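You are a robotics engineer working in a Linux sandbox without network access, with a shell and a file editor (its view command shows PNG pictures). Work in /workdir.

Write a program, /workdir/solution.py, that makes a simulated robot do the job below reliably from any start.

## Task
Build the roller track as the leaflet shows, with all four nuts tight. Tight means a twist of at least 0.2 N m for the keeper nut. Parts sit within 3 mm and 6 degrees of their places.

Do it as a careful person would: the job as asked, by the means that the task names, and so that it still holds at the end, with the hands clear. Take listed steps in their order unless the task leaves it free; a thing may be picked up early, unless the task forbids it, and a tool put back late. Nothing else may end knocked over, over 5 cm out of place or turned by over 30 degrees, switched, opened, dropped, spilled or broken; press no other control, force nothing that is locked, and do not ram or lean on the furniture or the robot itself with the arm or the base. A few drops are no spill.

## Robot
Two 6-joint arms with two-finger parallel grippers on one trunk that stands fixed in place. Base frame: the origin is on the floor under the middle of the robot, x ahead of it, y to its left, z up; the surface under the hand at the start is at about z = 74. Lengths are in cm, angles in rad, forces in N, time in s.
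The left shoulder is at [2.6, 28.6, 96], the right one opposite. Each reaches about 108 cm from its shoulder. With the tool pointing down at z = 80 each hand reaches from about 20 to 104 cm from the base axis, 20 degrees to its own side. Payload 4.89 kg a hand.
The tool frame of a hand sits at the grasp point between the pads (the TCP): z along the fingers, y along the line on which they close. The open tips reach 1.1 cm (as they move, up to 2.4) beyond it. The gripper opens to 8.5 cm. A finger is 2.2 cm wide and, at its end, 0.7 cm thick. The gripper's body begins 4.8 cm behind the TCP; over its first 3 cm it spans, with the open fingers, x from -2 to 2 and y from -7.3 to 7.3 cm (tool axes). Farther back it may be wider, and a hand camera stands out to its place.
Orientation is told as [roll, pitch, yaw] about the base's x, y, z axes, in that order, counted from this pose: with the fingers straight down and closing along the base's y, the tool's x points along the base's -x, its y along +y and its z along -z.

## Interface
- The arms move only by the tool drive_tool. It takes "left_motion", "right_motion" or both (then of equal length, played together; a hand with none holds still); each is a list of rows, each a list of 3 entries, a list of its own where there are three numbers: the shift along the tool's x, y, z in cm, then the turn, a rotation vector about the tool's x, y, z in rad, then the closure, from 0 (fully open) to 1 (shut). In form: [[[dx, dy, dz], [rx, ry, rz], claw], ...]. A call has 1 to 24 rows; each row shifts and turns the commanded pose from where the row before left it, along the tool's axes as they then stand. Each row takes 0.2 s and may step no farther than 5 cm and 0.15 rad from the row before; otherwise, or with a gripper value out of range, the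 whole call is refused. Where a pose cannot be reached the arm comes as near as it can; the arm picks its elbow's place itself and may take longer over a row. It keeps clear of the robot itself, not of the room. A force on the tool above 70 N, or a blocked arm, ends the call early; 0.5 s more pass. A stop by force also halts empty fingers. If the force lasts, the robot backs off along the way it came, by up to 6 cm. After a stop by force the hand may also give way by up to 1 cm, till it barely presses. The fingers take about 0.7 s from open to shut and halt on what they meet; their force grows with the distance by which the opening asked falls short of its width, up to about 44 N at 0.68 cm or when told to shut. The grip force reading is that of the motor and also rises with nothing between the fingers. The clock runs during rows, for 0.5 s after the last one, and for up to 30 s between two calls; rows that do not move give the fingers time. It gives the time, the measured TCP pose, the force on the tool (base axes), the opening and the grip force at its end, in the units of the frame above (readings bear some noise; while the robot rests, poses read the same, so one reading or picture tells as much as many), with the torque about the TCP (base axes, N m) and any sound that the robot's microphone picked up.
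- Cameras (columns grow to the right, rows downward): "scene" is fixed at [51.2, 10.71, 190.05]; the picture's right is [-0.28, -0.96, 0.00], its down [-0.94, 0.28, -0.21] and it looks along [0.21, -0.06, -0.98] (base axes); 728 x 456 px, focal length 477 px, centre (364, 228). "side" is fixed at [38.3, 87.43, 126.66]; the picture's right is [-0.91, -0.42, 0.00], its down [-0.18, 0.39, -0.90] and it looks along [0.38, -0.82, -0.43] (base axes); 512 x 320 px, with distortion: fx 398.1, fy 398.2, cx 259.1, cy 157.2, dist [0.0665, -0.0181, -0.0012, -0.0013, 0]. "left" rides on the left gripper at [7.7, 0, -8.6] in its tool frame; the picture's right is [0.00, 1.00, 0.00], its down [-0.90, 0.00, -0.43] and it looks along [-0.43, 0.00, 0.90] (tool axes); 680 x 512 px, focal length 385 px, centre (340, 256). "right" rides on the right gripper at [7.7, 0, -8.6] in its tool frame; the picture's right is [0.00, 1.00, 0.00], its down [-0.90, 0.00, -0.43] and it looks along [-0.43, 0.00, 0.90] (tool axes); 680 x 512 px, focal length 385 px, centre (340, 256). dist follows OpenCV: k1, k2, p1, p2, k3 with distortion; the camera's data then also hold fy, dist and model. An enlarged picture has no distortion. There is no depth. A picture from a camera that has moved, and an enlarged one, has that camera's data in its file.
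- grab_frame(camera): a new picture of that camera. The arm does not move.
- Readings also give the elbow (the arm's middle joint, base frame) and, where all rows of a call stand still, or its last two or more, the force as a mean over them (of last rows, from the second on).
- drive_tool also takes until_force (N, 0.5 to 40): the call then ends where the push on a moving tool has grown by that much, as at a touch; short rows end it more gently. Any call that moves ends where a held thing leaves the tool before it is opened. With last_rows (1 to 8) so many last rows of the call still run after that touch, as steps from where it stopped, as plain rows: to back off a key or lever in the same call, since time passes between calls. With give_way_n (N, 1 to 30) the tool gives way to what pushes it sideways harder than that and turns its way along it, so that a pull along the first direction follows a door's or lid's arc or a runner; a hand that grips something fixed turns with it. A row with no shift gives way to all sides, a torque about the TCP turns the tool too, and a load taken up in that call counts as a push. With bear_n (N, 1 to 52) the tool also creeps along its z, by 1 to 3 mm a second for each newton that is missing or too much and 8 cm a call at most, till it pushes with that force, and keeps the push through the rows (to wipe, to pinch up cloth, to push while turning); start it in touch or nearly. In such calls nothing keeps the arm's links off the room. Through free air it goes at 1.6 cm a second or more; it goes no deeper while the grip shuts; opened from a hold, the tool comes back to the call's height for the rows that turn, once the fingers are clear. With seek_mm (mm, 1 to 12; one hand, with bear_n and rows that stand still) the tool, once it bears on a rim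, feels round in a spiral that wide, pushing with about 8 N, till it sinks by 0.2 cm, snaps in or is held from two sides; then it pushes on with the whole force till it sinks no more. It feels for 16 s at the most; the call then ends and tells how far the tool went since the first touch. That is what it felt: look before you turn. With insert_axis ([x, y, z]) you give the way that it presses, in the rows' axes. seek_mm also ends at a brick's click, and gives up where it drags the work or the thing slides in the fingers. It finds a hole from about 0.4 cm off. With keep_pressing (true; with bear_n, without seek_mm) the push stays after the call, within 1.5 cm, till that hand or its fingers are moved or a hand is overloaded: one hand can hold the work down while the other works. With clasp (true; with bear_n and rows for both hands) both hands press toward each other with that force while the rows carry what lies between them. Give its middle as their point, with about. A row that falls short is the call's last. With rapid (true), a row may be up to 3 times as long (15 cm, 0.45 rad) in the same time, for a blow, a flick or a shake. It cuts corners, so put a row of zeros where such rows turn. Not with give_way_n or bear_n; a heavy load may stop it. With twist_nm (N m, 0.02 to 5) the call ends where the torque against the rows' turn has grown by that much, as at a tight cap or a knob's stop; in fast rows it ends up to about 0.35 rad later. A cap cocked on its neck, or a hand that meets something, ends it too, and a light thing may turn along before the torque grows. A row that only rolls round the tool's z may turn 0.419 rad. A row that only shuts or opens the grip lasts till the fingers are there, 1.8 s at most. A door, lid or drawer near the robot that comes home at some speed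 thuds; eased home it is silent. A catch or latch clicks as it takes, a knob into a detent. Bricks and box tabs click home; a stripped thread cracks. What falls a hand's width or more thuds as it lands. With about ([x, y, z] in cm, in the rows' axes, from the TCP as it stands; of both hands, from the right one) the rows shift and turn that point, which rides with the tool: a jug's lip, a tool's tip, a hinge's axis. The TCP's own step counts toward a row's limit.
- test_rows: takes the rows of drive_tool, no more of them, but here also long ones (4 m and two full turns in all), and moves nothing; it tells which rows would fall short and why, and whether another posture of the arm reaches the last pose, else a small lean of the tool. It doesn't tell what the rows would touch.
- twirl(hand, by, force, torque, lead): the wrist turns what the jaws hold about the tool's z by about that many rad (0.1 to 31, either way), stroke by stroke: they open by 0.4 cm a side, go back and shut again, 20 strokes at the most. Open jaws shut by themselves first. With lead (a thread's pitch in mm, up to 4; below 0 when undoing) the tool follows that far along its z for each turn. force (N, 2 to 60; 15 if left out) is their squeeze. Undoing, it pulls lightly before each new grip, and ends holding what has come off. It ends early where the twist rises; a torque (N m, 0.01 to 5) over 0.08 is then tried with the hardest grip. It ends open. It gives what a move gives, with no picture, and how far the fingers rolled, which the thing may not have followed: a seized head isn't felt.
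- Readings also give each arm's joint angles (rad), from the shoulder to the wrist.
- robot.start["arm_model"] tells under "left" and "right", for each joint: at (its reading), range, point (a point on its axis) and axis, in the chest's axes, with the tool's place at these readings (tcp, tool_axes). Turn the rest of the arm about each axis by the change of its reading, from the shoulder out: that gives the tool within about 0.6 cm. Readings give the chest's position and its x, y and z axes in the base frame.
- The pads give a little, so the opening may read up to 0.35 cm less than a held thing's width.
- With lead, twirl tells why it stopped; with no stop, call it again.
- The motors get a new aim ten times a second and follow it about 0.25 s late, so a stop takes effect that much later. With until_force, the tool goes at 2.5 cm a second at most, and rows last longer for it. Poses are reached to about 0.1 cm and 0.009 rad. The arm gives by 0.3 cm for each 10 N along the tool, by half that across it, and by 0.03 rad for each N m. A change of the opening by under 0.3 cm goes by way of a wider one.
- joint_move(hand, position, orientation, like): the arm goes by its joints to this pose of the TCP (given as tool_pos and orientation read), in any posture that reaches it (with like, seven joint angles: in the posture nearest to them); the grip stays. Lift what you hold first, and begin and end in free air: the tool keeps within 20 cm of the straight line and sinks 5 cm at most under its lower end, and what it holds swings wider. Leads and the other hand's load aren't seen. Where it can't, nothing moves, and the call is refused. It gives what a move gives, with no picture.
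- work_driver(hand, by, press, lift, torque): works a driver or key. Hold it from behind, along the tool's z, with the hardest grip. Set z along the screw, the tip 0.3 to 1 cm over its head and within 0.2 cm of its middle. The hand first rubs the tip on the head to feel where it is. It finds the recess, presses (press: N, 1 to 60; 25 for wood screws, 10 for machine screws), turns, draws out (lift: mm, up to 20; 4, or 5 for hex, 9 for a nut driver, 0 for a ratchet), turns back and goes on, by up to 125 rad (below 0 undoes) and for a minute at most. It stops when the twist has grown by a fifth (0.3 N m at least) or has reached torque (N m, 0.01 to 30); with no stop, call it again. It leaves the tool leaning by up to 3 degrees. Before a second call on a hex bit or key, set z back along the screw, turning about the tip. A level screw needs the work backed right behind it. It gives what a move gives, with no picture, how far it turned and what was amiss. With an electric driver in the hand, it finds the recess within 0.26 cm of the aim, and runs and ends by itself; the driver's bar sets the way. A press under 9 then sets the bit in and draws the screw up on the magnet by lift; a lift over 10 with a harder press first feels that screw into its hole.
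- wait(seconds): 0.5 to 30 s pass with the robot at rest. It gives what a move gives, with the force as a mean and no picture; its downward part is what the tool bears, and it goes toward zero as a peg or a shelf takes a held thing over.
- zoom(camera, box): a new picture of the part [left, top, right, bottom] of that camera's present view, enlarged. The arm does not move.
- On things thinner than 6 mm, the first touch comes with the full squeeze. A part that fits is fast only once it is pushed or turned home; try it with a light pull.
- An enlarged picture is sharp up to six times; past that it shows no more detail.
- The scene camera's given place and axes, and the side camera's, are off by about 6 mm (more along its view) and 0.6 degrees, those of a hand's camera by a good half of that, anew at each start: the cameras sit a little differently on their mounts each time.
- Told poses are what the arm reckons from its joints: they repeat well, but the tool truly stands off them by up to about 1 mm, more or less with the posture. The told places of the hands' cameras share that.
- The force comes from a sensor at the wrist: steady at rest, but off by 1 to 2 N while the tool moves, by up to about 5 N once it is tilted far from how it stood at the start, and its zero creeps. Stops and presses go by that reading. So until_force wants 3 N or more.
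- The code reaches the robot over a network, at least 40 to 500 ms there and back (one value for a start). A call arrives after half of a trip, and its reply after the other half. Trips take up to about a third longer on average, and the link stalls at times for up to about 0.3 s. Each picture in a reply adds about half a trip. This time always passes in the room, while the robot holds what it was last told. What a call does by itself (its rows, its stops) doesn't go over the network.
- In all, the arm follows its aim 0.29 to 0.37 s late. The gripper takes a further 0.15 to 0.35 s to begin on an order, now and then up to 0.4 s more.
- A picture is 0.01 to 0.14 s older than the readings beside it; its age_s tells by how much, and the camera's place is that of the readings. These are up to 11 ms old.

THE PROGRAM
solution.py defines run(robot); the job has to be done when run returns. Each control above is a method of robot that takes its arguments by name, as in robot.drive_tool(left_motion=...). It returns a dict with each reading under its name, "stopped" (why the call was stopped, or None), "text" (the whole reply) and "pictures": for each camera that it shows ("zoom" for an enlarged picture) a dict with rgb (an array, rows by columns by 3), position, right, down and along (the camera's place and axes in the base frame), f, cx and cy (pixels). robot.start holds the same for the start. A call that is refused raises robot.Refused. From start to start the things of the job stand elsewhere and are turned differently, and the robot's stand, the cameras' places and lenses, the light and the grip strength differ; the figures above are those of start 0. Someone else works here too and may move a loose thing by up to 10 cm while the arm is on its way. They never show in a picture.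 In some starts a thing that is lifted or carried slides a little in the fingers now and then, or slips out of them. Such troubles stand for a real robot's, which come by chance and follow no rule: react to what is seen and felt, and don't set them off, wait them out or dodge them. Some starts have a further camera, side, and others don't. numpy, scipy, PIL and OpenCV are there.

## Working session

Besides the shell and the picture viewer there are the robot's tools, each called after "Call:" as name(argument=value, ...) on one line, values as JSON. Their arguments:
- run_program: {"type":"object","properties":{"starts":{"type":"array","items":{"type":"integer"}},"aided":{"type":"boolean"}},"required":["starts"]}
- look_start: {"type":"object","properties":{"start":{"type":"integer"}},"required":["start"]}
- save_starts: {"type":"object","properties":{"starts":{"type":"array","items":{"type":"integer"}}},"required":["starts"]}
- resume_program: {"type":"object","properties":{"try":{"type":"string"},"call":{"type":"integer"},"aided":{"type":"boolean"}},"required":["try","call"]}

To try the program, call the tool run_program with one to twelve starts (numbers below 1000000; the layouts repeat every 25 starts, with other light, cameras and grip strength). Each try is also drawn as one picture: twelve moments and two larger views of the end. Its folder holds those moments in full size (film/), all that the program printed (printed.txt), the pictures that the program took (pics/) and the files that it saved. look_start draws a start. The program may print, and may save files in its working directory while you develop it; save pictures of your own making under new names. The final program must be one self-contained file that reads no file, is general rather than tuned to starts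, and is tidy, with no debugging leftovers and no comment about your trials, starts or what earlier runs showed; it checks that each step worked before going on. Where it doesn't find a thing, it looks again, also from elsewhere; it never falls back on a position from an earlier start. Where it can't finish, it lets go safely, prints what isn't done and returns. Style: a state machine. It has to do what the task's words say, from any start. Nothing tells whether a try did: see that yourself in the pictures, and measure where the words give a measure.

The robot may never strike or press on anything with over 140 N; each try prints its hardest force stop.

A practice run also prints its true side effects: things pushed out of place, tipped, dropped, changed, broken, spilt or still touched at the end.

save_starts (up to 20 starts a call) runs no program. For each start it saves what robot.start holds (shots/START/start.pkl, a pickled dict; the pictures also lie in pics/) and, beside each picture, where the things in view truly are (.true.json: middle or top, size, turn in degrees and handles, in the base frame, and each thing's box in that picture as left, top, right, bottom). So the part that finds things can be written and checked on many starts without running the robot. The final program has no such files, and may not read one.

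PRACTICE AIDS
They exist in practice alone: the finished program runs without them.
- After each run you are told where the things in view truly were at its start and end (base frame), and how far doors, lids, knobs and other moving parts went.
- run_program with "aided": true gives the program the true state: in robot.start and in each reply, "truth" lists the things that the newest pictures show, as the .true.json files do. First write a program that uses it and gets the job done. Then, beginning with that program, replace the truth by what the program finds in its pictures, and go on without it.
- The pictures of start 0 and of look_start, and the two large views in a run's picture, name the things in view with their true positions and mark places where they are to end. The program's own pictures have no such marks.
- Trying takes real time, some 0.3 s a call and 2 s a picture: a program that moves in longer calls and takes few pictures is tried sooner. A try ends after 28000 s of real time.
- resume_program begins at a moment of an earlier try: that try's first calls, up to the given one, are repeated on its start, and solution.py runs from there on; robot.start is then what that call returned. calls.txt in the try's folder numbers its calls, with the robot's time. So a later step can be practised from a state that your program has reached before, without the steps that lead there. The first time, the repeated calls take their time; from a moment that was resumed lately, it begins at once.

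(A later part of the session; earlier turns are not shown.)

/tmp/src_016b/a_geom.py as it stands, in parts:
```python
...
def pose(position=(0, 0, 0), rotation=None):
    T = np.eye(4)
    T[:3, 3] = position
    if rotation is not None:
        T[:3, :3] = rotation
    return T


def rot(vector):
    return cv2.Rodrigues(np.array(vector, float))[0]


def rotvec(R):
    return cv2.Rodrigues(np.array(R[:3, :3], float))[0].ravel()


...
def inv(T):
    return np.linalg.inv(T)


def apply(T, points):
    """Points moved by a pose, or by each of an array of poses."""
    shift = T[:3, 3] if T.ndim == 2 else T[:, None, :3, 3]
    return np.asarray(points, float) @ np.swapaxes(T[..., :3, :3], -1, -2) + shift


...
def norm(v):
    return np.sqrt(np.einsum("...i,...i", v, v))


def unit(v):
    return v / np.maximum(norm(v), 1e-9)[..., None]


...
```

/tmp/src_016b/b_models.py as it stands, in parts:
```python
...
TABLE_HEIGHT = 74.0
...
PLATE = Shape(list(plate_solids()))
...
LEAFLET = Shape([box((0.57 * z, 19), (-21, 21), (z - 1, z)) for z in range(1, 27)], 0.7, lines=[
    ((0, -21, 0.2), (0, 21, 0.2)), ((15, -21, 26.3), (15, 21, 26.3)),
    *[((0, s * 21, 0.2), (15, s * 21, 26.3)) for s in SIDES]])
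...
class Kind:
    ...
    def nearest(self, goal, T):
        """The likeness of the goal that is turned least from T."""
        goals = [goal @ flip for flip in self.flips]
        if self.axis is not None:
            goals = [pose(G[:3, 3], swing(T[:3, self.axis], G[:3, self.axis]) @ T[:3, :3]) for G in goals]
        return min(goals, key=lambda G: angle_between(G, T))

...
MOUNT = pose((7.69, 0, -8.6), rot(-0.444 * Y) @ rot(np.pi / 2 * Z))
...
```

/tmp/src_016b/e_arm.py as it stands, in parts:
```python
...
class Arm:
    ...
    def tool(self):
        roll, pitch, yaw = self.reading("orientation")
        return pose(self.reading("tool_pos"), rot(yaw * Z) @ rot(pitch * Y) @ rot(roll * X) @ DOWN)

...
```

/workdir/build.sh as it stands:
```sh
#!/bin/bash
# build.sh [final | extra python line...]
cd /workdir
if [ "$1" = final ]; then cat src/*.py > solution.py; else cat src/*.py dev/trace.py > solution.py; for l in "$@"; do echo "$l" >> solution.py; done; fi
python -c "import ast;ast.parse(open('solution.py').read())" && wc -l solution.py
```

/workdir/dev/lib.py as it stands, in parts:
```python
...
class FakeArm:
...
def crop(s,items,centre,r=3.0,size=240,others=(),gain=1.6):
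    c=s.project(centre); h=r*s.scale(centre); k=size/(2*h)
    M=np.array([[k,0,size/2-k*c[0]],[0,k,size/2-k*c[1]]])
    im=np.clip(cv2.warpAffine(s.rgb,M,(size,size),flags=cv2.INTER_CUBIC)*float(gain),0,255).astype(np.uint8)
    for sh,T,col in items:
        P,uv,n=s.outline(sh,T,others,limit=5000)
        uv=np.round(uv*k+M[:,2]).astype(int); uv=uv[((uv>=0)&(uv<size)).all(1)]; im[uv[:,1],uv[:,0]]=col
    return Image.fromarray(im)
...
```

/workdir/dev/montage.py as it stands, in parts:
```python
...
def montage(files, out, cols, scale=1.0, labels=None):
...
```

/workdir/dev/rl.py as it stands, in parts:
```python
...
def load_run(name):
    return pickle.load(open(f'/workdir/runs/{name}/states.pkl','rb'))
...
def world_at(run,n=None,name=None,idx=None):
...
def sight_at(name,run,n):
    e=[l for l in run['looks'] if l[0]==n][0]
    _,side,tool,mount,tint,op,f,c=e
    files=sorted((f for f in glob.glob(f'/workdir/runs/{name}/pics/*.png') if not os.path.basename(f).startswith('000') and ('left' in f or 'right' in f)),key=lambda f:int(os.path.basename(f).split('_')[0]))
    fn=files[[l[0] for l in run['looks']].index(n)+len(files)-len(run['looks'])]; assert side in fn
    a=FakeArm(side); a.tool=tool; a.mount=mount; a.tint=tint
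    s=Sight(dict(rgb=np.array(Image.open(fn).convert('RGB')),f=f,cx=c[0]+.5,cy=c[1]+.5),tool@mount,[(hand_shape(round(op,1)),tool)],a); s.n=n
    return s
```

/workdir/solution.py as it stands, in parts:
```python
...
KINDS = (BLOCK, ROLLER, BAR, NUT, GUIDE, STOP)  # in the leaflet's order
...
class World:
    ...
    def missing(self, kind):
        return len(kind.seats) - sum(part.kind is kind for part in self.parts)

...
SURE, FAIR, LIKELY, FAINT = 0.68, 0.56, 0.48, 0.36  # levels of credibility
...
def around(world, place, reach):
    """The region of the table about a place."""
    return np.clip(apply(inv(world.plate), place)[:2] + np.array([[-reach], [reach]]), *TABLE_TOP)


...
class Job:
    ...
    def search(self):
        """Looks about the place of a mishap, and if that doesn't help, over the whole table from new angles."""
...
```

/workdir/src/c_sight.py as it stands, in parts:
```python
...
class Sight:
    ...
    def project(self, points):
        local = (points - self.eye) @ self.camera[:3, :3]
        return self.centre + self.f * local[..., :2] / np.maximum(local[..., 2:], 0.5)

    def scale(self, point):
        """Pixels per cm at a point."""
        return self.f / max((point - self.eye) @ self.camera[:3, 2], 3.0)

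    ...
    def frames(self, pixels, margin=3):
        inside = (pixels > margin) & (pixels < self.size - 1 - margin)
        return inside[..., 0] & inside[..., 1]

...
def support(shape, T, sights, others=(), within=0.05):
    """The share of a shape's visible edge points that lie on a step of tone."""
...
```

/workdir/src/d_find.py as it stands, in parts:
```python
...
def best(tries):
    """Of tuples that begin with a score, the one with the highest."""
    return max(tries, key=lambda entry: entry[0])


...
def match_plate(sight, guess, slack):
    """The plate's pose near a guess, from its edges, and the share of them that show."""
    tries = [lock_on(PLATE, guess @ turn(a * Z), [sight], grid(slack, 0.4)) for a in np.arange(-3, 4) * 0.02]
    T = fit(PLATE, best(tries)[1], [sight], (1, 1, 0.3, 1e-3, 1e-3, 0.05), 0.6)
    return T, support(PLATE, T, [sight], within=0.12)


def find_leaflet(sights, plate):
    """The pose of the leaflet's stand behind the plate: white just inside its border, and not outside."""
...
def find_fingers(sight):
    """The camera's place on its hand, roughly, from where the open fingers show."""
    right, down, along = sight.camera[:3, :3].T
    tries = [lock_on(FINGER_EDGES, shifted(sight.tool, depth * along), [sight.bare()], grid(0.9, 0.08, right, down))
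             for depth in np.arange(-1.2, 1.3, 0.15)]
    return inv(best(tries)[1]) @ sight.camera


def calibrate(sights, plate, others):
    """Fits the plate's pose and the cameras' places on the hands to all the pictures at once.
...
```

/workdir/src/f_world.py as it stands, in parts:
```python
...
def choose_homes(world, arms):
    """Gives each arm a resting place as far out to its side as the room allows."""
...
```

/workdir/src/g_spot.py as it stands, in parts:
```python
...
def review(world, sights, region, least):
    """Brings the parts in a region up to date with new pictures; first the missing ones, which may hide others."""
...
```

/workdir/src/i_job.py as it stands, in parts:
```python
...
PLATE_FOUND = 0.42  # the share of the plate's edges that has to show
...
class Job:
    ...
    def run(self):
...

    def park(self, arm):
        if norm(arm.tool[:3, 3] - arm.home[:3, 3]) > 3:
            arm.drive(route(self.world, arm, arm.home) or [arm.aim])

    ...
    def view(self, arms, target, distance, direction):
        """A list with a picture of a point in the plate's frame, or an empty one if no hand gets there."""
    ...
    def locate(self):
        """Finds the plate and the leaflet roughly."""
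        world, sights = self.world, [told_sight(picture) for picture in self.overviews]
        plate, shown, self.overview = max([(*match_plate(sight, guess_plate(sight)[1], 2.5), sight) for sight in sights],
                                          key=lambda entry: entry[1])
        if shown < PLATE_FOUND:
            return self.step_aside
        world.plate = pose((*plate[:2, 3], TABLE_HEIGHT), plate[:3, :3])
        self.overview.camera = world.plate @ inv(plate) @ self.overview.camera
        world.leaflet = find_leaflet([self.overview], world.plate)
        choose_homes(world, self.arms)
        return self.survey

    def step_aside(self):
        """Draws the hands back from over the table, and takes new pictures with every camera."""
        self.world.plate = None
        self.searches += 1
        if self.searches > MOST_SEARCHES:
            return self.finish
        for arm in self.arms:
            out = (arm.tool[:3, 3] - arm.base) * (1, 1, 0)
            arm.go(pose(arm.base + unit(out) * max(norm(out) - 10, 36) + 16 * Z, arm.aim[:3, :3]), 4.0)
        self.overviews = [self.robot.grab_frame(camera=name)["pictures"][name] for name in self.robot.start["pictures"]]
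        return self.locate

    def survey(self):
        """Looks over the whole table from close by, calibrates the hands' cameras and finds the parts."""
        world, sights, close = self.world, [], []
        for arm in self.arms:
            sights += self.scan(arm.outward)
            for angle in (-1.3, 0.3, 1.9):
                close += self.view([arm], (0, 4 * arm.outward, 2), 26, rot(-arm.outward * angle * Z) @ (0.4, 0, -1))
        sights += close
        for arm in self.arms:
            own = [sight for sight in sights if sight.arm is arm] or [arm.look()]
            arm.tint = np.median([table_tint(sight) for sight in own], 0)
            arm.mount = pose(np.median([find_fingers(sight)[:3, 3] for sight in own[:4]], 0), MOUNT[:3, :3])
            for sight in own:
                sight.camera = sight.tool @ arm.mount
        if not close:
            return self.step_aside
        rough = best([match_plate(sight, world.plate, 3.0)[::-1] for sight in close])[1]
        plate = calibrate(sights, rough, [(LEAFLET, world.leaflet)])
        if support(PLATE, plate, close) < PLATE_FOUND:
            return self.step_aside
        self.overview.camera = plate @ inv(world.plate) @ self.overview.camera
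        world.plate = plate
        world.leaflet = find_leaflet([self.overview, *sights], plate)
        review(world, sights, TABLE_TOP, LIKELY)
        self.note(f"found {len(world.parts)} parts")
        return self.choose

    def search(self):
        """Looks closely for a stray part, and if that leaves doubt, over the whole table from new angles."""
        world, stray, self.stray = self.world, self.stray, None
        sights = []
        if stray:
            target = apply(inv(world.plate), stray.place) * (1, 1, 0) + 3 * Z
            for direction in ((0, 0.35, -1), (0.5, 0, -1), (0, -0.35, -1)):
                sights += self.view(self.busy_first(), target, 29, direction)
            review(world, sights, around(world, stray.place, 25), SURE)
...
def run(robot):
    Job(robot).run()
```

View /workdir/dev/m1.png

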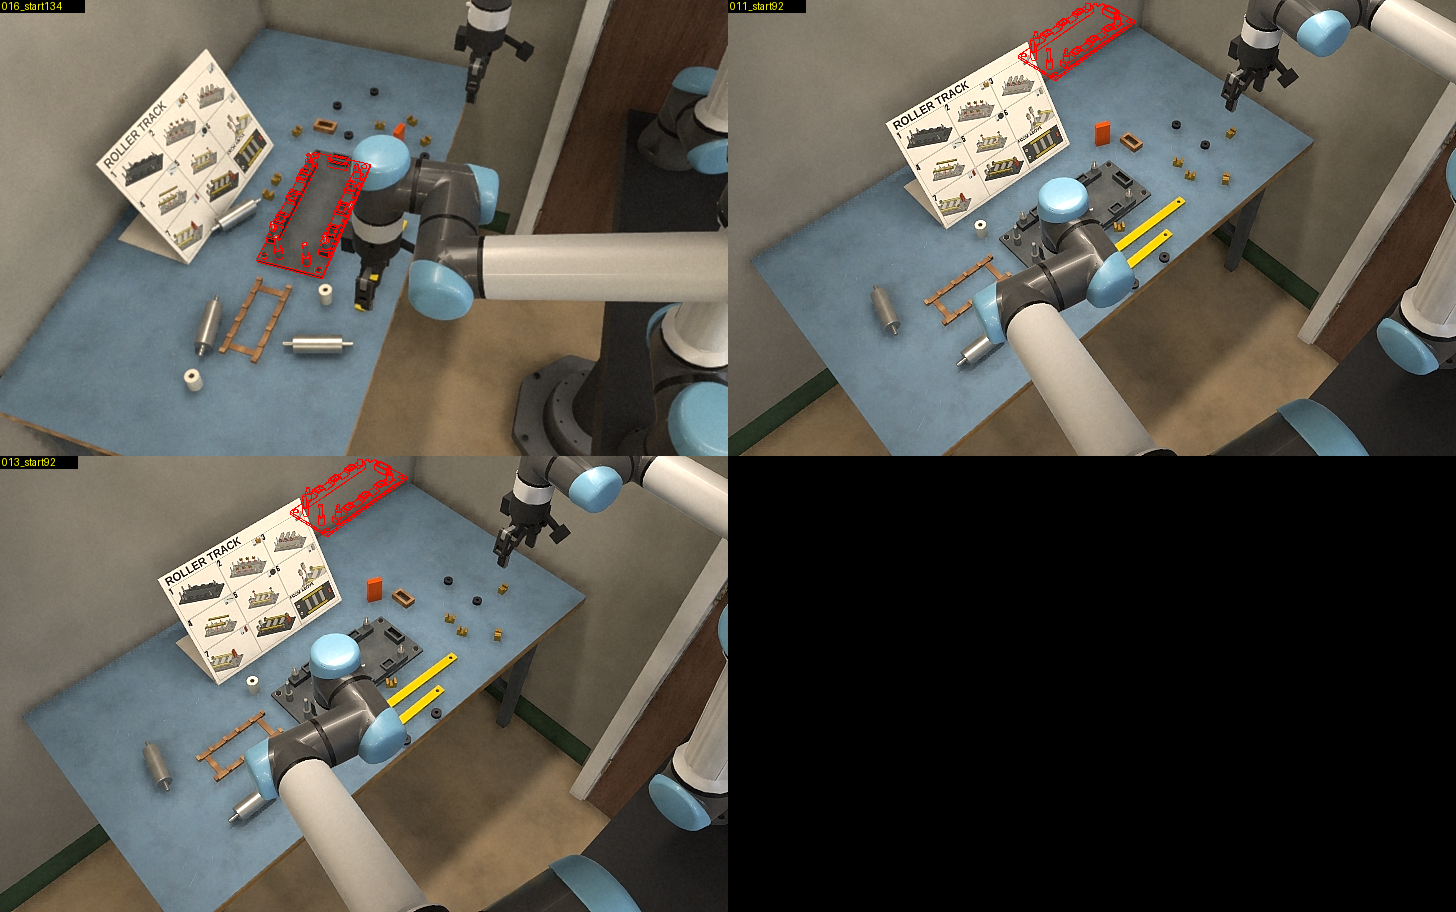

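```bash
cd /workdir/dev; ls ../runs/016_start134/pics | grep png | head -26 | tr '\n' ' '; python3 - <<'EOF'
s=open('rl.py').read()
a=s.index("    files=sorted("); b=s.index("    a=FakeArm(side)")
s=s[:a]+'''    grabs=sorted(k for k in run['truths'])
    files=sorted((f for f in glob.glob(f'/workdir/runs/{name}/pics/*.png') if not os.path.basename(f).startswith('000')),key=lambda f:int(os.path.basename(f).split('_')[0]))
    fn=files[grabs.index(n)+len(files)-len(grabs)]; assert side in fn
'''+s[b:]
open('rl.py','w').write(s)
EOF
cat > z4.py <<'EOF'
from rl import *
name='016_start134'; run=load_run(name)
w,arms,d=world_at(run,idx=1); wf,armsf,_=world_at(run,idx=5)
ss=[sight_at(name,run,l[0]) for l in run['looks'] if l[0]<=34]
for s in ss: s.arm=[a for a in arms if a.side==s.arm.side][0]
print(len(ss),[(s.arm.side[0],apply(inv(w.plate),s.eye).round().tolist()) for s in ss])
close=[s for k,s in enumerate(ss) if k in (6,7,8,13,14,15)]
print('plate off',(inv(w.plate)@wf.plate)[:3,3],rotvec(inv(w.plate)@wf.plate))
for arm,af in zip(arms,armsf):
    own=[s for s in ss if s.arm is arm]
    ff=[find_fingers(s)[:3,3] for s in own[:4]]; print(arm.side,np.round(ff,2).tolist(),af.mount[:3,3])
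    arm.mount=pose(np.median(ff,0),MOUNT[:3,:3])
    for s in own: s.camera=s.tool@arm.mount
ms=[match_plate(s,w.plate,3.0)[::-1] for s in close]
for m,T in ms: print(round(m,2),(inv(wf.plate)@T)[:3,3],rotvec(inv(wf.plate)@T)[2].round(3))
plate=calibrate(ss,best(ms)[1],[(LEAFLET,w.leaflet)]); print([round(support(PLATE,plate,[s]),2) for s in close],(inv(wf.plate)@plate)[:3,3])
EOF
OPENBLAS_NUM_THREADS=1 timeout 300 python3 z4.py
```

```text
000_left.png 000_right.png 000_scene.png 000_side.png 004_right.png 006_right.png 008_right.png 011_right.png 014_right.png 016_right.png 019_right.png 021_right.png 024_right.png 028_left.png 030_left.png 033_left.png 035_left.png 038_left.png 040_left.png 043_left.png 047_scene.png 048_right.png 049_left.png 050_side.png 054_right.png 057_right.png 16 [('r', [-16.0, -23.0, 31.0]), ('r', [-16.0, -48.0, 31.0]), ('r', [-4.0, -47.0, 27.0]), ('r', [-4.0, -28.0, 27.0]), ('r', [-2.0, -9.0, 24.0]), ('r', [-18.0, -3.0, 31.0]), ('r', [-9.0, 5.0, 25.0]), ('r', [-13.0, -7.0, 25.0]), ('r', [-0.0, -17.0, 25.0]), ('l', [-15.0, 26.0, 31.0]), ('l', [-16.0, 48.0, 31.0]), ('l', [14.0, 50.0, 31.0]), ('l', [4.0, 38.0, 27.0]), ('l', [-0.0, 1.0, 28.0]), ('l', [-12.0, 8.0, 25.0]), ('l', [0.0, 17.0, 25.0])]
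plate off [-4.614  2.502 -0.018] [-0.     0.    -0.028]
right [[7.68, 0.08, -8.77], [7.68, 0.08, -8.77], [7.68, 0.08, -8.77], [7.68, 0.08, -8.77]] [ 7.658  0.053 -8.766]
left [[7.83, 0.48, -8.53], [7.83, 0.48, -8.53], [7.83, 0.48, -8.53], [7.83, 0.48, -8.53]] [ 7.892  0.489 -8.568]
0.25 [2.561 0.014 0.077] -0.005
0.13 [ 4.349 -4.25  -0.072] 0.072
0.13 [3.523 0.739 0.04 ] 0.061
0.14 [ 3.001 -3.798 -0.192] -0.014
0.15 [ 3.605 -4.44   0.163] 0.1
0.13 [ 3.138 -5.655 -0.027] -0.002
[0.22, 0.19, 0.21, 0.15, 0.18, 0.17] [ 2.482 -0.001 -0.011]
```

```bash
cd /workdir; python3 - <<'EOF'
p='src/i_job.py'; s=open(p).read()
a=s.index("        world.plate = pose((*plate[:2, 3], TABLE_HEIGHT), plate[:3, :3])"); b=s.index("    def step_aside(")
s=s[:a]+'''        world.plate = plate
        self.set_plate(pose((*plate[:2, 3], TABLE_HEIGHT), plate[:3, :3]))
        return self.close_in

    def close_in(self):
        """Takes a first look at the plate from a safe way off, as the overview may be wrong by several cm."""
        for sight in self.view(self.arms, (0, 0, 2), 34, (0.5, 0, -1)):
            plate, shown = match_plate(sight, self.world.plate, 9.0)
            if shown > PLATE_FOUND:
                self.set_plate(pose((*plate[:2, 3], TABLE_HEIGHT), plate[:3, :3]))
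                return self.survey
        return self.step_aside

'''+s[b:]
s=s.replace('''        self.overview.camera = plate @ inv(world.plate) @ self.overview.camera
        world.plate = plate
        world.leaflet = find_leaflet([self.overview, *sights], plate)
        review(''','''        self.set_plate(plate, sights)
        review(''')
s=s.replace('''    def park(self, arm):''','''    def set_plate(self, plate, sights=()):
        """Takes note of a better pose of the plate, and of what goes by it."""
        world = self.world
        self.overview.camera = plate @ inv(world.plate) @ self.overview.camera
        world.plate = plate
        world.leaflet = find_leaflet([self.overview, *sights], plate)
        choose_homes(world, self.arms)

    def park(self, arm):''')
open(p,'w').write(s)
EOF
cat > dev/z5.py <<'EOF'
"""Wide match of the plate in single uncalibrated views, from starts that are off by up to 7 cm."""
from rl import *
rng=np.random.default_rng(1); out=[]; offs=[]
for name in sorted(os.path.basename(f) for f in glob.glob('/workdir/runs/01[156]_*')):
    run=load_run(name); S=run['states']; i=[k for k,(n,nm,d) in enumerate(S) if nm=='choose'][0]; j=[k for k,(n,nm,d) in enumerate(S) if nm=='survey'][0]
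    P=S[i][2]['plate']; D=inv(P)@S[j][2]['plate']; offs.append((round(norm(D[:2,3]),1),round(abs(rotvec(D)[2]),3)))
    ls=[l for l in run['looks'] if l[0]<=S[i][0]][:9]
    l=min(ls,key=lambda l:norm(apply(inv(P)@l[2]@MOUNT,(0,0,0))-(-16,0,30)))
    s=sight_at(name,run,l[0]); s.camera=s.tool@MOUNT; t0=time.time()
    G=P@pose((*rng.uniform(-7,7,2),0),rot(rng.uniform(-0.04,0.04)*Z))
    T,m=match_plate(s,G,9.0); out.append((round(m,2),round(norm((T-P)[:2,3]),1)))
print(sorted((float(a),float(b)) for a,b in out)); print(sorted((float(a),float(b)) for a,b in offs)[-8:],time.time()-t0)
EOF
cd dev; OPENBLAS_NUM_THREADS=1 timeout 500 python3 z5.py
```

```text
[(0.57, 0.6), (0.6, 0.2), (0.63, 0.2), (0.63, 0.3), (0.79, 0.1), (0.8, 0.1), (0.82, 0.2), (0.85, 0.2), (0.85, 0.2), (0.86, 0.1), (0.86, 0.2), (0.86, 0.3), (0.86, 0.3), (0.87, 0.2), (0.87, 0.2), (0.87, 0.3), (0.87, 0.3), (0.87, 0.6), (0.88, 0.2), (0.88, 0.4), (0.89, 0.2), (0.89, 0.3), (0.89, 0.4), (0.9, 0.2), (0.9, 0.2), (0.9, 0.3), (0.9, 0.3), (0.91, 0.5)]
[(1.3, 0.004), (1.4, 0.002), (1.5, 0.008), (1.5, 0.01), (1.6, 0.011), (1.6, 0.011), (1.8, 0.01), (5.2, 0.028)] 0.2899963855743408
```

```bash
cd /workdir/dev; grep -n "DROP keeper bar" -A14 ../runs/016_start128/trace.txt | grep "search\|choose\|DROP" | head -4; cat > z6.py <<'EOF'
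"""z6.py run call: replays the first stage of a search."""
from rl import *
for name,n0 in zip(sys.argv[1::2],map(int,sys.argv[2::2])):
    run=load_run(name); S=run['states']; i=[k for k,(n,nm,d) in enumerate(S) if n>=n0 and nm=='search'][0]
    w,arms,d=world_at(run,idx=i); ss=[sight_at(name,run,l[0]) for l in run['looks'] if S[i][0]<l[0]<=S[i+1][0]][:3]
    before=list(w.parts); t0=time.time(); review(w,ss,around(w,d['counts'][1],25),SURE); P=inv(w.plate)
    print(name,S[i][0],'new',[(p.kind.name,apply(P,p.place).round(1)) for p in w.parts if p not in before],'gone',[p.kind.name for p in before if p not in w.parts],'missing',[k.name for k in KINDS if w.missing(k)],f'{time.time()-t0:.0f}s')
EOF
n=$(grep "DROP keeper bar" -A8 ../runs/016_start128/trace.txt | grep search | head -1 | tr -dc 0-9); OPENBLAS_NUM_THREADS=1 timeout 400 python3 z6.py 016_start128 $n 016_start131 375 016_start139 487; cd ..; ./build.sh final; python3 -m pyflakes solution.py 2>&1 | head
```

```text
70:    DROP keeper bar [-15.0, -16.0, 12.0]
75-[45] search
016_start128 45 new [('keeper bar', array([-11.7,  -9. ,   3.4]))] gone [] missing [] 3s
016_start131 375 new [('keeper nut', array([-15.1,   9.6,   1.3]))] gone [] missing [] 1s
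016_start139 487 new [('keeper nut', array([-14.1,  -2.6,   1.3]))] gone [] missing [] 1s
2280 solution.py
python3.13: No module named pyflakes
```

```bash
cd /workdir; rm -rf /tmp/src_017; cp -r src /tmp/src_017; cat src/*.py dev/trace.py dev/x2.py > solution.py; python3 -c "
import ast;ast.parse(open('solution.py').read())"
```

```text
(no output)
```

Call:
run_program(starts=[150,153,156,159,160,164,167,169], aided=true)

```text
start 150: the program ran to its end; ended at 2530 s after 764 calls; force stops 0; side effects: none; picture: runs/017_start150/film.png
truly, at the start (base frame, cm): bearing block middle [83.3, -38.3, 75.1], turned -164.0 degrees; bearing block middle [69.1, -29.4, 75.1], turned -44.0 degrees; bearing block middle [89.8, -23.5, 75.1], turned -9.0 degrees; bearing block middle [70.7, -38.3, 75.1], turned -17.0 degrees; bearing block middle [77.9, -46.4, 75.1], turned 50.0 degrees; bearing block middle [89.2, -36.6, 75.1], turned 63.0 degrees; track roller middle [73.1, 14.2, 75.9], turned 168.0 degrees; track roller middle [86.5, 32.9, 76.7], turned -90.0 degrees; track roller middle [84.5, 44.6, 75.9], turned -107.0 degrees; keeper bar middle [66.7, -7.4, 74.5], turned -62.0 degrees; guide roller middle [70.6, 26.2, 76.0], turned 70.0 degrees; keeper bar middle [97.4, -8.0, 74.5], turned -99.0 degrees; guide roller middle [62.6, 13.7, 76.0], turned 169.0 degrees; length stop middle [75.6, -29.2, 77.7], turned -175.0 degrees; keeper nut middle [80.3, -28.7, 74.8], turned -48.0 degrees; keeper nut middle [84.4, -23.2, 74.8], turned 75.0 degrees
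truly, at the end (base frame, cm): bearing block middle [78.6, 0.0, 77.9], turned 90.0 degrees; bearing block middle [91.4, -7.5, 77.9], turned -90.0 degrees; bearing block middle [91.4, 0.0, 77.9], turned -90.0 degrees; bearing block middle [78.6, -7.5, 77.9], turned -90.0 degrees; bearing block middle [78.6, 7.5, 77.9], turned 90.0 degrees; bearing block middle [91.4, 7.5, 77.9], turned 90.0 degrees; track roller middle [85.0, -7.5, 78.4], turned 90.0 degrees; track roller middle [85.0, 0.0, 78.4], turned -90.0 degrees; track roller middle [85.1, 7.4, 78.4], turned -90.0 degrees; keeper bar middle [91.3, 0.1, 79.5], turned -90.0 degrees; guide roller middle [88.4, 16.5, 80.0], turned 62.0 degrees; keeper bar middle [78.6, 0.0, 79.5], turned -90.0 degrees; guide roller middle [81.6, 16.5, 80.0], turned 172.0 degrees; length stop middle [85.0, -16.2, 78.7], turned 91.0 degrees; keeper nut middle [91.4, 12.0, 80.7], turned -11.0 degrees; keeper nut middle [78.6, -12.0, 80.7], turned -66.0 degrees
781 keeper bar: it has been moved; 1224 keeper nut: it didn't get tight; 1411 keeper nut: to be taken afresh | slips 13
clock 2529.9 calls 764 placed 18

start 153: the program ran to its end; ended at 2376 s after 733 calls; force stops 0; side effects: none; picture: runs/017_start153/film.png
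truly, at the start (base frame, cm): bearing block middle [97.2, -21.6, 75.1], turned 149.0 degrees; bearing block middle [80.0, -26.0, 75.1], turned 112.0 degrees; bearing block middle [72.8, -37.8, 75.1], turned 1.0 degrees; bearing block middle [69.0, -14.1, 75.1], turned -95.0 degrees; bearing block middle [76.0, -42.3, 75.1], turned -160.0 degrees; bearing block middle [74.1, -25.5, 75.1], turned -115.0 degrees; track roller middle [95.0, 24.2, 75.9], turned -51.0 degrees; track roller middle [78.1, 32.9, 76.3], turned -88.0 degrees; track roller middle [70.5, 49.1, 75.9], turned -162.0 degrees; keeper bar middle [65.5, 0.0, 74.5], turned -90.0 degrees; guide roller middle [65.6, 25.5, 76.0], turned -142.0 degrees; keeper bar middle [73.0, -0.6, 74.5], turned -92.0 degrees; guide roller middle [75.2, 23.8, 76.0], turned 179.0 degrees; length stop middle [83.7, -50.2, 77.7], turned 90.0 degrees; keeper nut middle [91.1, -34.4, 74.8], turned 71.0 degrees; keeper nut middle [85.3, -44.3, 74.8], turned 44.0 degrees
truly, at the end (base frame, cm): bearing block middle [91.4, 0.0, 77.9], turned 90.0 degrees; bearing block middle [91.4, 7.5, 77.9], turned 90.0 degrees; bearing block middle [78.6, 7.5, 77.9], turned 90.0 degrees; bearing block middle [78.6, 0.0, 77.9], turned -90.0 degrees; bearing block middle [91.4, -7.5, 77.9], turned -90.0 degrees; bearing block middle [78.6, -7.5, 77.9], turned 90.0 degrees; track roller middle [85.0, -7.5, 78.4], turned -90.0 degrees; track roller middle [85.0, 7.5, 78.4], turned -90.0 degrees; track roller middle [85.1, 0.1, 78.4], turned 90.0 degrees; keeper bar middle [91.4, 0.0, 79.5], turned -90.0 degrees; guide roller middle [65.6, 25.5, 76.0], turned -142.0 degrees; keeper bar middle [78.6, -0.1, 79.5], turned -90.0 degrees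; guide roller middle [75.2, 23.8, 76.0], turned 179.0 degrees; length stop middle [83.7, -50.2, 77.7], turned 90.0 degrees; keeper nut middle [78.6, 12.0, 80.7], turned -6.0 degrees; keeper nut middle [91.4, -12.0, 80.7], turned -5.0 degrees
Not done: 1 of the keeper nuts not in place.
Not done: 2 of the guide rollers not in place.
Not done: 1 of the length stops not in place.
1727 keeper nut: not where it was; 2214 keeper nut: the fingers missed it | slips 8
clock 2376.2 calls 733 placed 14

start 156: the program ran to its end; ended at 2119 s after 760 calls; force stops 0; side effects: none; picture: runs/017_start156/film.png
truly, at the start (base frame, cm): bearing block middle [68.9, -59.7, 75.1], turned -115.0 degrees; bearing block middle [69.2, -30.8, 75.1], turned 107.0 degrees; bearing block middle [76.2, -31.9, 75.1], turned 107.0 degrees; bearing block middle [84.0, -29.1, 75.1], turned 143.0 degrees; bearing block middle [96.8, -8.0, 75.1], turned -76.0 degrees; bearing block middle [96.8, -41.9, 75.1], turned -53.0 degrees; track roller middle [71.9, 22.0, 75.9], turned -89.0 degrees; track roller middle [102.6, 30.3, 75.9], turned 170.0 degrees; track roller middle [89.3, 46.8, 75.9], turned -134.0 degrees; keeper bar middle [65.6, -1.5, 74.5], turned -91.0 degrees; guide roller middle [100.1, 5.7, 76.0], turned 78.0 degrees; keeper bar middle [71.7, -3.1, 74.5], turned -90.0 degrees; guide roller middle [76.0, 28.2, 76.0], turned 62.0 degrees; length stop middle [88.7, -39.2, 77.7], turned 77.0 degrees; keeper nut middle [70.6, -49.5, 74.8], turned -9.0 degrees; keeper nut middle [67.6, -37.4, 74.8], turned -21.0 degrees
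truly, at the end (base frame, cm): bearing block middle [78.6, 2.5, 77.9], turned -90.0 degrees; bearing block middle [78.6, -12.5, 77.9], turned -90.0 degrees; bearing block middle [91.4, -12.5, 77.9], turned 91.0 degrees; bearing block middle [91.4, -5.0, 77.9], turned 90.0 degrees; bearing block middle [91.4, 2.5, 77.9], turned -90.0 degrees; bearing block middle [78.6, -5.0, 77.9], turned -90.0 degrees; track roller middle [85.0, -12.4, 78.4], turned -90.0 degrees; track roller middle [85.0, 2.5, 78.4], turned 90.0 degrees; track roller middle [85.0, -5.0, 78.4], turned -90.0 degrees; keeper bar middle [78.5, -5.0, 79.5], turned -90.0 degrees; guide roller middle [81.6, 11.5, 80.0], turned -153.0 degrees; keeper bar middle [91.4, -5.1, 79.5], turned -90.0 degrees; guide roller middle [88.3, 11.5, 80.0], turned -180.0 degrees; length stop middle [85.0, -21.2, 78.7], turned -90.0 degrees; keeper nut middle [91.4, -17.0, 80.7], turned -96.0 degrees; keeper nut middle [78.6, -17.0, 80.7], turned 41.0 degrees
1829 length stop: not where it was; 1869 length stop: the fingers missed it; 1889 length stop: the fingers missed it; 2061 length stop: to be taken afresh | slips 12
clock 2118.8 calls 760 placed 18

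start 159: the program ran to its end; ended at 3235 s after 1561 calls; force stops 0; side effects: none; picture: runs/017_start159/film.png
truly, at the start (base frame, cm): bearing block middle [98.1, 0.1, 75.1], turned 173.0 degrees; bearing block middle [71.6, -37.5, 75.1], turned -27.0 degrees; bearing block middle [100.0, -23.6, 75.1], turned 75.0 degrees; bearing block middle [79.5, -33.0, 75.1], turned 15.0 degrees; bearing block middle [66.1, -30.8, 75.1], turned -122.0 degrees; bearing block middle [98.3, -5.3, 75.1], turned 85.0 degrees; track roller middle [102.5, 8.9, 75.9], turned 151.0 degrees; track roller middle [71.8, 35.3, 75.9], turned -72.0 degrees; track roller middle [94.9, 38.2, 75.9], turned -168.0 degrees; keeper bar middle [65.5, 10.8, 74.5], turned -95.0 degrees; guide roller middle [74.4, 23.7, 76.0], turned 3.0 degrees; keeper bar middle [70.8, -6.7, 74.5], turned -90.0 degrees; guide roller middle [92.0, 50.4, 76.0], turned -15.0 degrees; length stop middle [72.5, -26.6, 77.7], turned -11.0 degrees; keeper nut middle [85.3, -46.4, 74.8], turned 92.0 degrees; keeper nut middle [86.3, -26.7, 74.8], turned -60.0 degrees
truly, at the end (base frame, cm): bearing block middle [78.6, 0.0, 77.9], turned 90.0 degrees; bearing block middle [78.6, 7.5, 77.9], turned -91.0 degrees; bearing block middle [91.4, 7.5, 77.9], turned 90.0 degrees; bearing block middle [91.4, -7.5, 77.9], turned 90.0 degrees; bearing block middle [91.4, 0.0, 77.9], turned -90.0 degrees; bearing block middle [78.6, -7.5, 77.9], turned 90.0 degrees; track roller middle [85.0, 7.5, 78.4], turned 90.0 degrees; track roller middle [85.0, -7.4, 78.4], turned -90.0 degrees; track roller middle [85.0, 0.0, 78.4], turned -90.0 degrees; keeper bar middle [78.5, 0.0, 79.5], turned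 -90.0 degrees; guide roller middle [74.4, 23.7, 76.0], turned 3.0 degrees; keeper bar middle [91.3, 0.1, 79.5], turned -90.0 degrees; guide roller middle [92.0, 50.4, 76.0], turned -15.0 degrees; length stop middle [72.5, -26.6, 77.7], turned -11.0 degrees; keeper nut middle [69.8, -12.1, 74.7], turned 172.0 degrees; keeper nut middle [91.4, -12.0, 80.7], turned -54.0 degrees
Not done: 1 of the keeper nuts not in place.
Not done: 2 of the guide rollers not in place.
Not done: 1 of the length stops not in place.
1667 keeper nut: the fingers missed it; 1742 keeper nut: to be taken afresh; 1780 keeper nut: to be taken afresh; 1822 keeper nut: to be taken afresh; 1861 keeper nut: to be taken afresh; 1900 keeper nut: to be taken afresh; 1942 keeper nut: to be taken afresh; 1987 keeper nut: to be taken afresh; 2030 keeper nut: to be taken af | slips 10
clock 3235.1 calls 1561 placed 14

start 160: the program ran to its end; ended at 2015 s after 675 calls; force stops 0; side effects: none; picture: runs/017_start160/film.png
truly, at the start (base frame, cm): bearing block middle [92.2, -27.6, 75.1], turned 156.0 degrees; bearing block middle [68.2, -43.6, 75.1], turned 93.0 degrees; bearing block middle [87.2, -57.2, 75.1], turned 93.0 degrees; bearing block middle [99.1, -1.1, 75.1], turned -29.0 degrees; bearing block middle [78.5, -39.4, 75.1], turned -110.0 degrees; bearing block middle [80.2, -34.9, 75.1], turned -153.0 degrees; track roller middle [66.8, 27.9, 75.9], turned -21.0 degrees; track roller middle [67.8, 7.7, 75.9], turned 19.0 degrees; track roller middle [89.6, 41.0, 75.9], turned 135.0 degrees; keeper bar middle [63.7, -5.2, 74.5], turned -95.0 degrees; guide roller middle [95.9, 18.7, 76.0], turned -6.0 degrees; keeper bar middle [75.3, 17.5, 74.5],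 turned -98.0 degrees; guide roller middle [100.3, 13.4, 76.0], turned 123.0 degrees; length stop middle [102.1, -38.3, 77.7], turned 77.0 degrees; keeper nut middle [65.8, -25.6, 74.8], turned 24.0 degrees; keeper nut middle [70.2, -11.5, 74.8], turned -174.0 degrees
truly, at the end (base frame, cm): bearing block middle [91.4, 2.5, 77.9], turned 90.0 degrees; bearing block middle [78.6, 2.5, 77.9], turned 90.0 degrees; bearing block middle [78.6, -12.5, 77.9], turned 90.0 degrees; bearing block middle [78.6, -5.0, 77.9], turned 90.0 degrees; bearing block middle [91.4, -12.5, 77.9], turned -90.0 degrees; bearing block middle [91.4, -5.0, 77.9], turned -90.0 degrees; track roller middle [85.0, -12.5, 78.4], turned -90.0 degrees; track roller middle [85.0, 2.5, 78.4], turned 90.0 degrees; track roller middle [85.1, -5.0, 78.4], turned 90.0 degrees; keeper bar middle [91.4, -5.0, 79.5], turned -90.0 degrees; guide roller middle [81.6, 11.5, 80.0], turned 29.0 degrees; keeper bar middle [78.6, -5.0, 79.5], turned -90.0 degrees; guide roller middle [88.4, 11.5, 80.0], turned 123.0 degrees; length stop middle [85.0, -21.2, 78.7], turned -90.0 degrees; keeper nut middle [91.4, 7.0, 80.7], turned -5.0 degrees; keeper nut middle [78.6, -17.0, 80.7], turned -75.0 degrees
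178 bearing block: the fingers missed it | slips 12
clock 2014.7 calls 675 placed 18

start 164: the program ran to its end; ended at 2548 s after 958 calls; force stops 0; side effects: none; picture: runs/017_start164/film.png
truly, at the start (base frame, cm): bearing block middle [78.3, -40.7, 75.1], turned 133.0 degrees; bearing block middle [83.2, -49.9, 75.1], turned 157.0 degrees; bearing block middle [79.1, -45.4, 75.1], turned -148.0 degrees; bearing block middle [85.6, -36.0, 75.1], turned -110.0 degrees; bearing block middle [62.6, -33.3, 75.1], turned 154.0 degrees; bearing block middle [64.4, -41.6, 75.1], turned -14.0 degrees; track roller middle [64.6, 11.7, 75.9], turned -8.0 degrees; track roller middle [86.5, 22.9, 76.7], turned -90.0 degrees; track roller middle [77.2, 15.7, 75.9], turned -110.0 degrees; keeper bar middle [73.4, 0.5, 74.5], turned -92.0 degrees; guide roller middle [64.8, 24.4, 76.0], turned -169.0 degrees; keeper bar middle [65.2, -14.0, 74.5], turned 86.0 degrees; guide roller middle [82.1, 38.2, 76.0], turned -162.0 degrees; length stop middle [75.9, -34.0, 77.7], turned 114.0 degrees; keeper nut middle [106.9, -31.9, 74.8], turned -115.0 degrees; keeper nut middle [98.7, -30.5, 74.8], turned 15.0 degrees
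truly, at the end (base frame, cm): bearing block middle [91.4, -2.5, 77.9], turned 90.0 degrees; bearing block middle [78.6, -17.5, 77.9], turned 90.0 degrees; bearing block middle [78.6, -10.0, 77.9], turned 90.0 degrees; bearing block middle [91.4, -10.0, 77.9], turned 90.0 degrees; bearing block middle [78.6, -2.5, 77.9], turned -90.0 degrees; track roller middle [85.1, -17.5, 78.4], turned -90.0 degrees; track roller middle [84.8, -2.4, 78.4], turned -90.0 degrees; track roller middle [84.8, -9.9, 78.4], turned -90.0 degrees; keeper bar middle [78.6, -10.0, 79.5], turned 90.0 degrees; guide roller middle [81.6, 6.5, 80.0], turned -64.0 degrees; keeper bar middle [91.4, -10.0, 79.5], turned 90.0 degrees; guide roller middle [88.4, 6.5, 80.0], turned -139.0 degrees; length stop middle [85.0, -26.2, 78.7], turned -90.0 degrees; keeper nut middle [91.4, -22.0, 80.7], turned 155.0 degrees; keeper nut middle [78.6, 2.0, 80.7], turned -52.0 degrees; keeper nut middle [91.4, 2.0, 80.7], turned 159.0 degrees
155 bearing block: the fingers missed it; 1000 keeper bar: no longer in its place; 1343 keeper bar: it has been moved; 1388 keeper bar: no longer in its place; 1638 keeper nut: it didn't get tight | slips 14
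clock 2548.3 calls 958 placed 18

start 167: the program ran to its end; ended at 1585 s after 368 calls; force stops 0; side effects: none; picture: runs/017_start167/film.png
truly, at the start (base frame, cm): bearing block middle [75.0, -15.2, 75.1], turned -126.0 degrees; bearing block middle [74.2, -40.9, 75.1], turned 27.0 degrees; bearing block middle [79.5, -41.9, 75.1], turned -149.0 degrees; bearing block middle [74.8, -2.1, 75.1], turned -174.0 degrees; bearing block middle [76.8, -60.9, 75.1], turned 94.0 degrees; bearing block middle [66.9, -46.8, 75.1], turned -56.0 degrees; track roller middle [84.9, -6.4, 76.9], turned -20.0 degrees; track roller middle [72.1, 29.2, 75.9], turned 0.0 degrees; track roller middle [94.2, 40.3, 75.9], turned 77.0 degrees; keeper bar middle [65.5, -10.0, 74.5], turned -90.0 degrees; guide roller middle [76.3, 16.7, 76.0], turned 78.0 degrees; keeper bar middle [70.6, -20.1, 74.5], turned -92.0 degrees; guide roller middle [97.2, 10.8, 76.0], turned 99.0 degrees; length stop middle [99.3, -32.4, 77.7], turned 156.0 degrees; keeper nut middle [61.0, -6.2, 74.8], turned -172.0 degrees; keeper nut middle [78.8, -52.2, 74.8], turned -37.0 degrees
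truly, at the end (base frame, cm): bearing block middle [78.6, -10.0, 77.9], turned -90.0 degrees; bearing block middle [91.4, -10.0, 77.9], turned 90.0 degrees; bearing block middle [91.4, -2.5, 77.9], turned -90.0 degrees; bearing block middle [78.6, -17.5, 77.9], turned -88.0 degrees; bearing block middle [78.6, -2.5, 77.9], turned 90.0 degrees; bearing block middle [91.4, -17.5, 77.9], turned -90.0 degrees; track roller middle [85.0, -10.0, 78.4], turned -90.0 degrees; track roller middle [85.0, -17.5, 78.4], turned -90.0 degrees; track roller middle [85.0, -2.5, 78.4], turned 90.0 degrees; keeper bar middle [78.6, -10.0, 79.5], turned -90.0 degrees; guide roller middle [88.4, 6.5, 80.0], turned 78.0 degrees; keeper bar middle [91.4, -10.0, 79.5], turned -90.0 degrees; guide roller middle [81.6, 6.5, 80.0], turned 150.0 degrees; length stop middle [85.0, -26.2, 78.7], turned -90.0 degrees; keeper nut middle [91.4, 2.0, 80.7], turned 144.0 degrees; keeper nut middle [78.6, -22.0, 80.7], turned -5.0 degrees
 | slips 2
clock 1584.8 calls 368 placed 18

start 169: the program ran to its end; ended at 3444 s after 1143 calls; force stops 0; side effects: rt nut2 on the floor; picture: runs/017_start169/film.png
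truly, at the start (base frame, cm): bearing block middle [97.7, -28.7, 75.1], turned 18.0 degrees; bearing block middle [86.2, -50.8, 75.1], turned 1.0 degrees; bearing block middle [66.5, -55.5, 75.1], turned 173.0 degrees; bearing block middle [103.3, -38.4, 75.1], turned -69.0 degrees; bearing block middle [86.9, -45.0, 75.1], turned -116.0 degrees; bearing block middle [65.4, -50.6, 75.1], turned -158.0 degrees; track roller middle [97.9, -0.2, 75.9], turned 23.0 degrees; track roller middle [81.3, 22.7, 76.6], turned 107.0 degrees; track roller middle [75.4, 39.0, 75.9], turned 100.0 degrees; keeper bar middle [64.2, -6.1, 74.5], turned -83.0 degrees; guide roller middle [75.6, 2.5, 76.0], turned 132.0 degrees; keeper bar middle [71.6, -14.9, 74.5], turned 96.0 degrees; guide roller middle [75.0, 12.3, 76.0], turned 76.0 degrees; length stop middle [67.9, -40.4, 77.7], turned 89.0 degrees; keeper nut middle [76.1, -39.5, 74.8], turned 136.0 degrees; keeper nut middle [68.0, -33.1, 74.8], turned -88.0 degrees
truly, at the end (base frame, cm): bearing block middle [78.6, -10.0, 77.9], turned 90.0 degrees; bearing block middle [91.4, -10.0, 77.9], turned 90.0 degrees; bearing block middle [91.4, -17.5, 77.9], turned -90.0 degrees; bearing block middle [78.6, -17.5, 77.9], turned -90.0 degrees; bearing block middle [91.4, -2.5, 77.9], turned -90.0 degrees; bearing block middle [78.6, -2.5, 77.9], turned -90.0 degrees; track roller middle [85.0, -2.5, 78.4], turned -90.0 degrees; track roller middle [85.1, -17.5, 78.4], turned -90.0 degrees; track roller middle [84.9, -9.9, 78.4], turned 90.0 degrees; keeper bar middle [78.6, -10.0, 79.5], turned -90.0 degrees; guide roller middle [69.9, -0.9, 76.0], turned 179.0 degrees; keeper bar middle [91.5, -10.0, 79.5], turned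 90.0 degrees; guide roller middle [73.0, 17.0, 76.0], turned 76.0 degrees; length stop middle [67.9, -40.4, 77.7], turned 89.0 degrees; keeper nut middle [91.4, -22.0, 80.7], turned 136.0 degrees; keeper nut middle [78.6, 2.0, 80.7], turned -156.0 degrees
Not done: 1 of the keeper nuts not in place.
Not done: 2 of the guide rollers not in place.
Not done: 1 of the length stops not in place.
1519 keeper nut: to be taken afresh; 1569 keeper nut: to be taken afresh; 1611 keeper nut: to be taken afresh; 2016 keeper nut: to be taken afresh; 2840 keeper nut: it didn't get tight; 2997 keeper nut: the fingers missed it; 3016 keeper nut: not where it was | slips 14
clock 3443.7 calls 1143 placed 14
```

```bash
cd /workdir; cat > dev/ev.sh <<'EOF'
#!/bin/bash
# ev.sh run pattern [count]: events from the first match on
grep -n "DROP\|^\* \|\] approach\|\] search\|recognise keeper nut\|Traceback" /workdir/runs/$1/trace.txt | awk "/$2/{f=1} f" | sed -e 's/keeper //; s/it slipped out of the fingers/slipped/; s/approach //; s/recognise /r /; s/, /,/g; s/    / /' | cut -c1-${4:-125} | head -${3:-40}
EOF
chmod +x dev/ev.sh; dev/ev.sh 017_start153 "approach keeper nut" 48; python3 -c "
from PIL import Image
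import glob
fs=[glob.glob(f'runs/017_start{s}/film/11_*.png')[0] for s in (153,159)]
W=Image.new('RGB',(1280,400))
for i,f in enumerate(fs): W.paste(Image.open(f),(640*(i%2),400*(i//2)))
W.save('dev/m1.png')
"
```

```text
697:[350] nut [67.5,-24.8,74.8] -> 3 left cost 3.3 w 2.6 room 3 tilt 2/3 hold [0.0,0.09,2.09]
700: r nut True [67.4,-24.78,74.7] moved [0.114,0.0] merit 0.91
727:* 947 nut in place
729:[366] nut [86.6,-28.9,74.8] -> 1 right cost 2.6 w 2.6 room 3 tilt 0/0 hold [0.0,-0.0,1.94]
733: r nut True [86.57,-28.86,74.7] moved [0.071,0.0] merit 0.89
741: DROP nut [-6.0,12.0,11.0]
742:* 970 nut: slipped
746:[376] search
789: r nut True [85.32,-44.33,74.71] moved [0.118,0.0] merit 0.95
790: r nut True [91.13,-34.42,74.73] moved [0.021,0.0] merit 0.96
801:[414] nut [91.1,-34.4,74.7] -> 1 right cost 2.6 w 2.6 room 3 tilt 0/0 hold [0.0,0.0,1.94]
804: r nut True [91.14,-34.42,74.71] moved [0.028,0.0] merit 0.93
837:* 1288 nut in place
839:[434] nut [85.3,-44.3,74.7] -> 2 right cost 2.6 w 2.6 room 3 tilt 0/0 hold [0.0,0.0,1.94]
842: r nut True [85.37,-44.31,74.71] moved [0.052,0.0] merit 0.94
850: DROP nut [4.0,-30.0,7.0]
851:* 1303 nut: slipped
855:[443] search
895: r nut True [86.46,-39.8,74.72] moved [0.07,0.0] merit 0.91
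899:[474] nut [86.5,-39.8,74.7] -> 2 right cost 2.5 w 2.6 room 3 tilt 0/0 hold [-0.0,-0.0,1.94]
904: r nut True [86.45,-39.89,74.7] moved [0.088,0.0] merit 0.93
913: DROP nut [6.0,-20.0,11.0]
914:* 1419 nut: slipped
918:[486] search
958: r nut True [87.71,-33.57,74.74] moved [0.023,0.0] merit 0.95
962:[518] nut [87.7,-33.6,74.7] -> 2 right cost 2.5 w 2.6 room 3 tilt 0/0 hold [0.0,-0.0,1.94]
967: r nut True [87.72,-33.58,74.71] moved [0.033,0.0] merit 0.93
996:* 1718 nut in place
998:[536] nut [84.9,-15.7,77.2] -> None right cost 3.2 w 2.6 room 3 tilt 4/7 hold [0.04,2.22,-0.29]
1001: r nut False [84.71,-15.82,77.35] moved [0.251,0.022] merit 0.27
1002:* 1727 nut: not where it was
1005:[540] search
1046:[572] search
1090:[608] search
1130:[641] search
1172:[676] nut [80.3,-3.3,79.6] -> None right cost 4.0 w 1.5 room 1 tilt 16/0 hold [2.56,-0.97,-0.0]
1177: r nut True [80.2,-3.37,79.65] moved [0.172,0.013] merit 0.54
1182:* 2214 nut: the fingers missed it
1186:[685] search
1194: r nut True [89.84,3.21,78.33] moved [11.752,2.537] merit 0.7
1196:[692] nut [89.8,3.2,78.3] -> None right cost 6.9 w 0.0 room 0 tilt 34/34 hold [3.0,-2.45,-1.09]
1199: r nut True [89.74,3.16,78.25] moved [0.133,0.025] merit 0.53
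1208:* 2275 nut dragged clear
1209:[701] search
1217: r nut True [90.14,3.24,78.89] moved [1.884,0.141] merit 0.67
1219:[707] search
```

View /workdir/dev/m1.png

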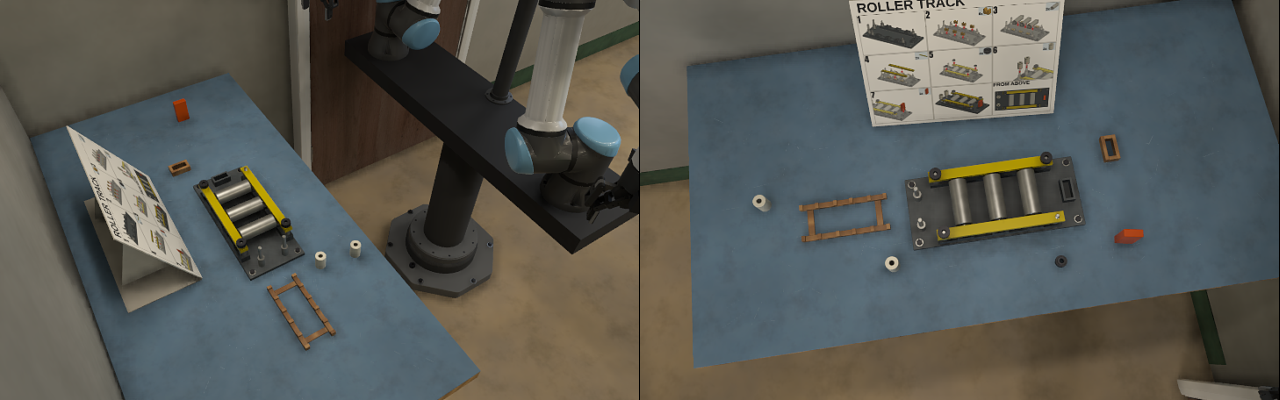

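```bash
cd /workdir/dev; cat > vw.py <<'EOF'
"""vw.py run from to x y z r [count] [gain]: crops about a point in the plate's frame, from the pictures that are nearest."""
from rl import *
name=sys.argv[1]; a,b=int(sys.argv[2]),int(sys.argv[3]); p=list(map(float,sys.argv[4:7])); r=float(sys.argv[7]); cnt=int(sys.argv[8]) if len(sys.argv)>8 else 6; gain=float(sys.argv[9]) if len(sys.argv)>9 else 1.8
run=load_run(name); w,arms,d=world_at(run,idx=[i for i,(n,nm,d) in enumerate(run['states']) if n<=a][-1]); c=apply(w.plate,p)
ss=[sight_at(name,run,l[0]) for l in run['looks'] if a<l[0]<=b]
ss=sorted((s for s in ss if s.frames(s.project(c),40)),key=lambda s:-s.scale(c)*unit(s.eye-c)[2]**2)[:cnt]
cols=3 if cnt<=6 else 4 if cnt<=8 else 6
montage([crop(s,[],c,r=r,size=1500//cols if cnt>6 else 440,gain=gain) for s in ss],'m1.png',cols,1,[str(s.n) for s in ss])
EOF
OPENBLAS_NUM_THREADS=1 python3 vw.py 017_start153 376 414 0 5 3 15 6
```

```text
(no output)
```

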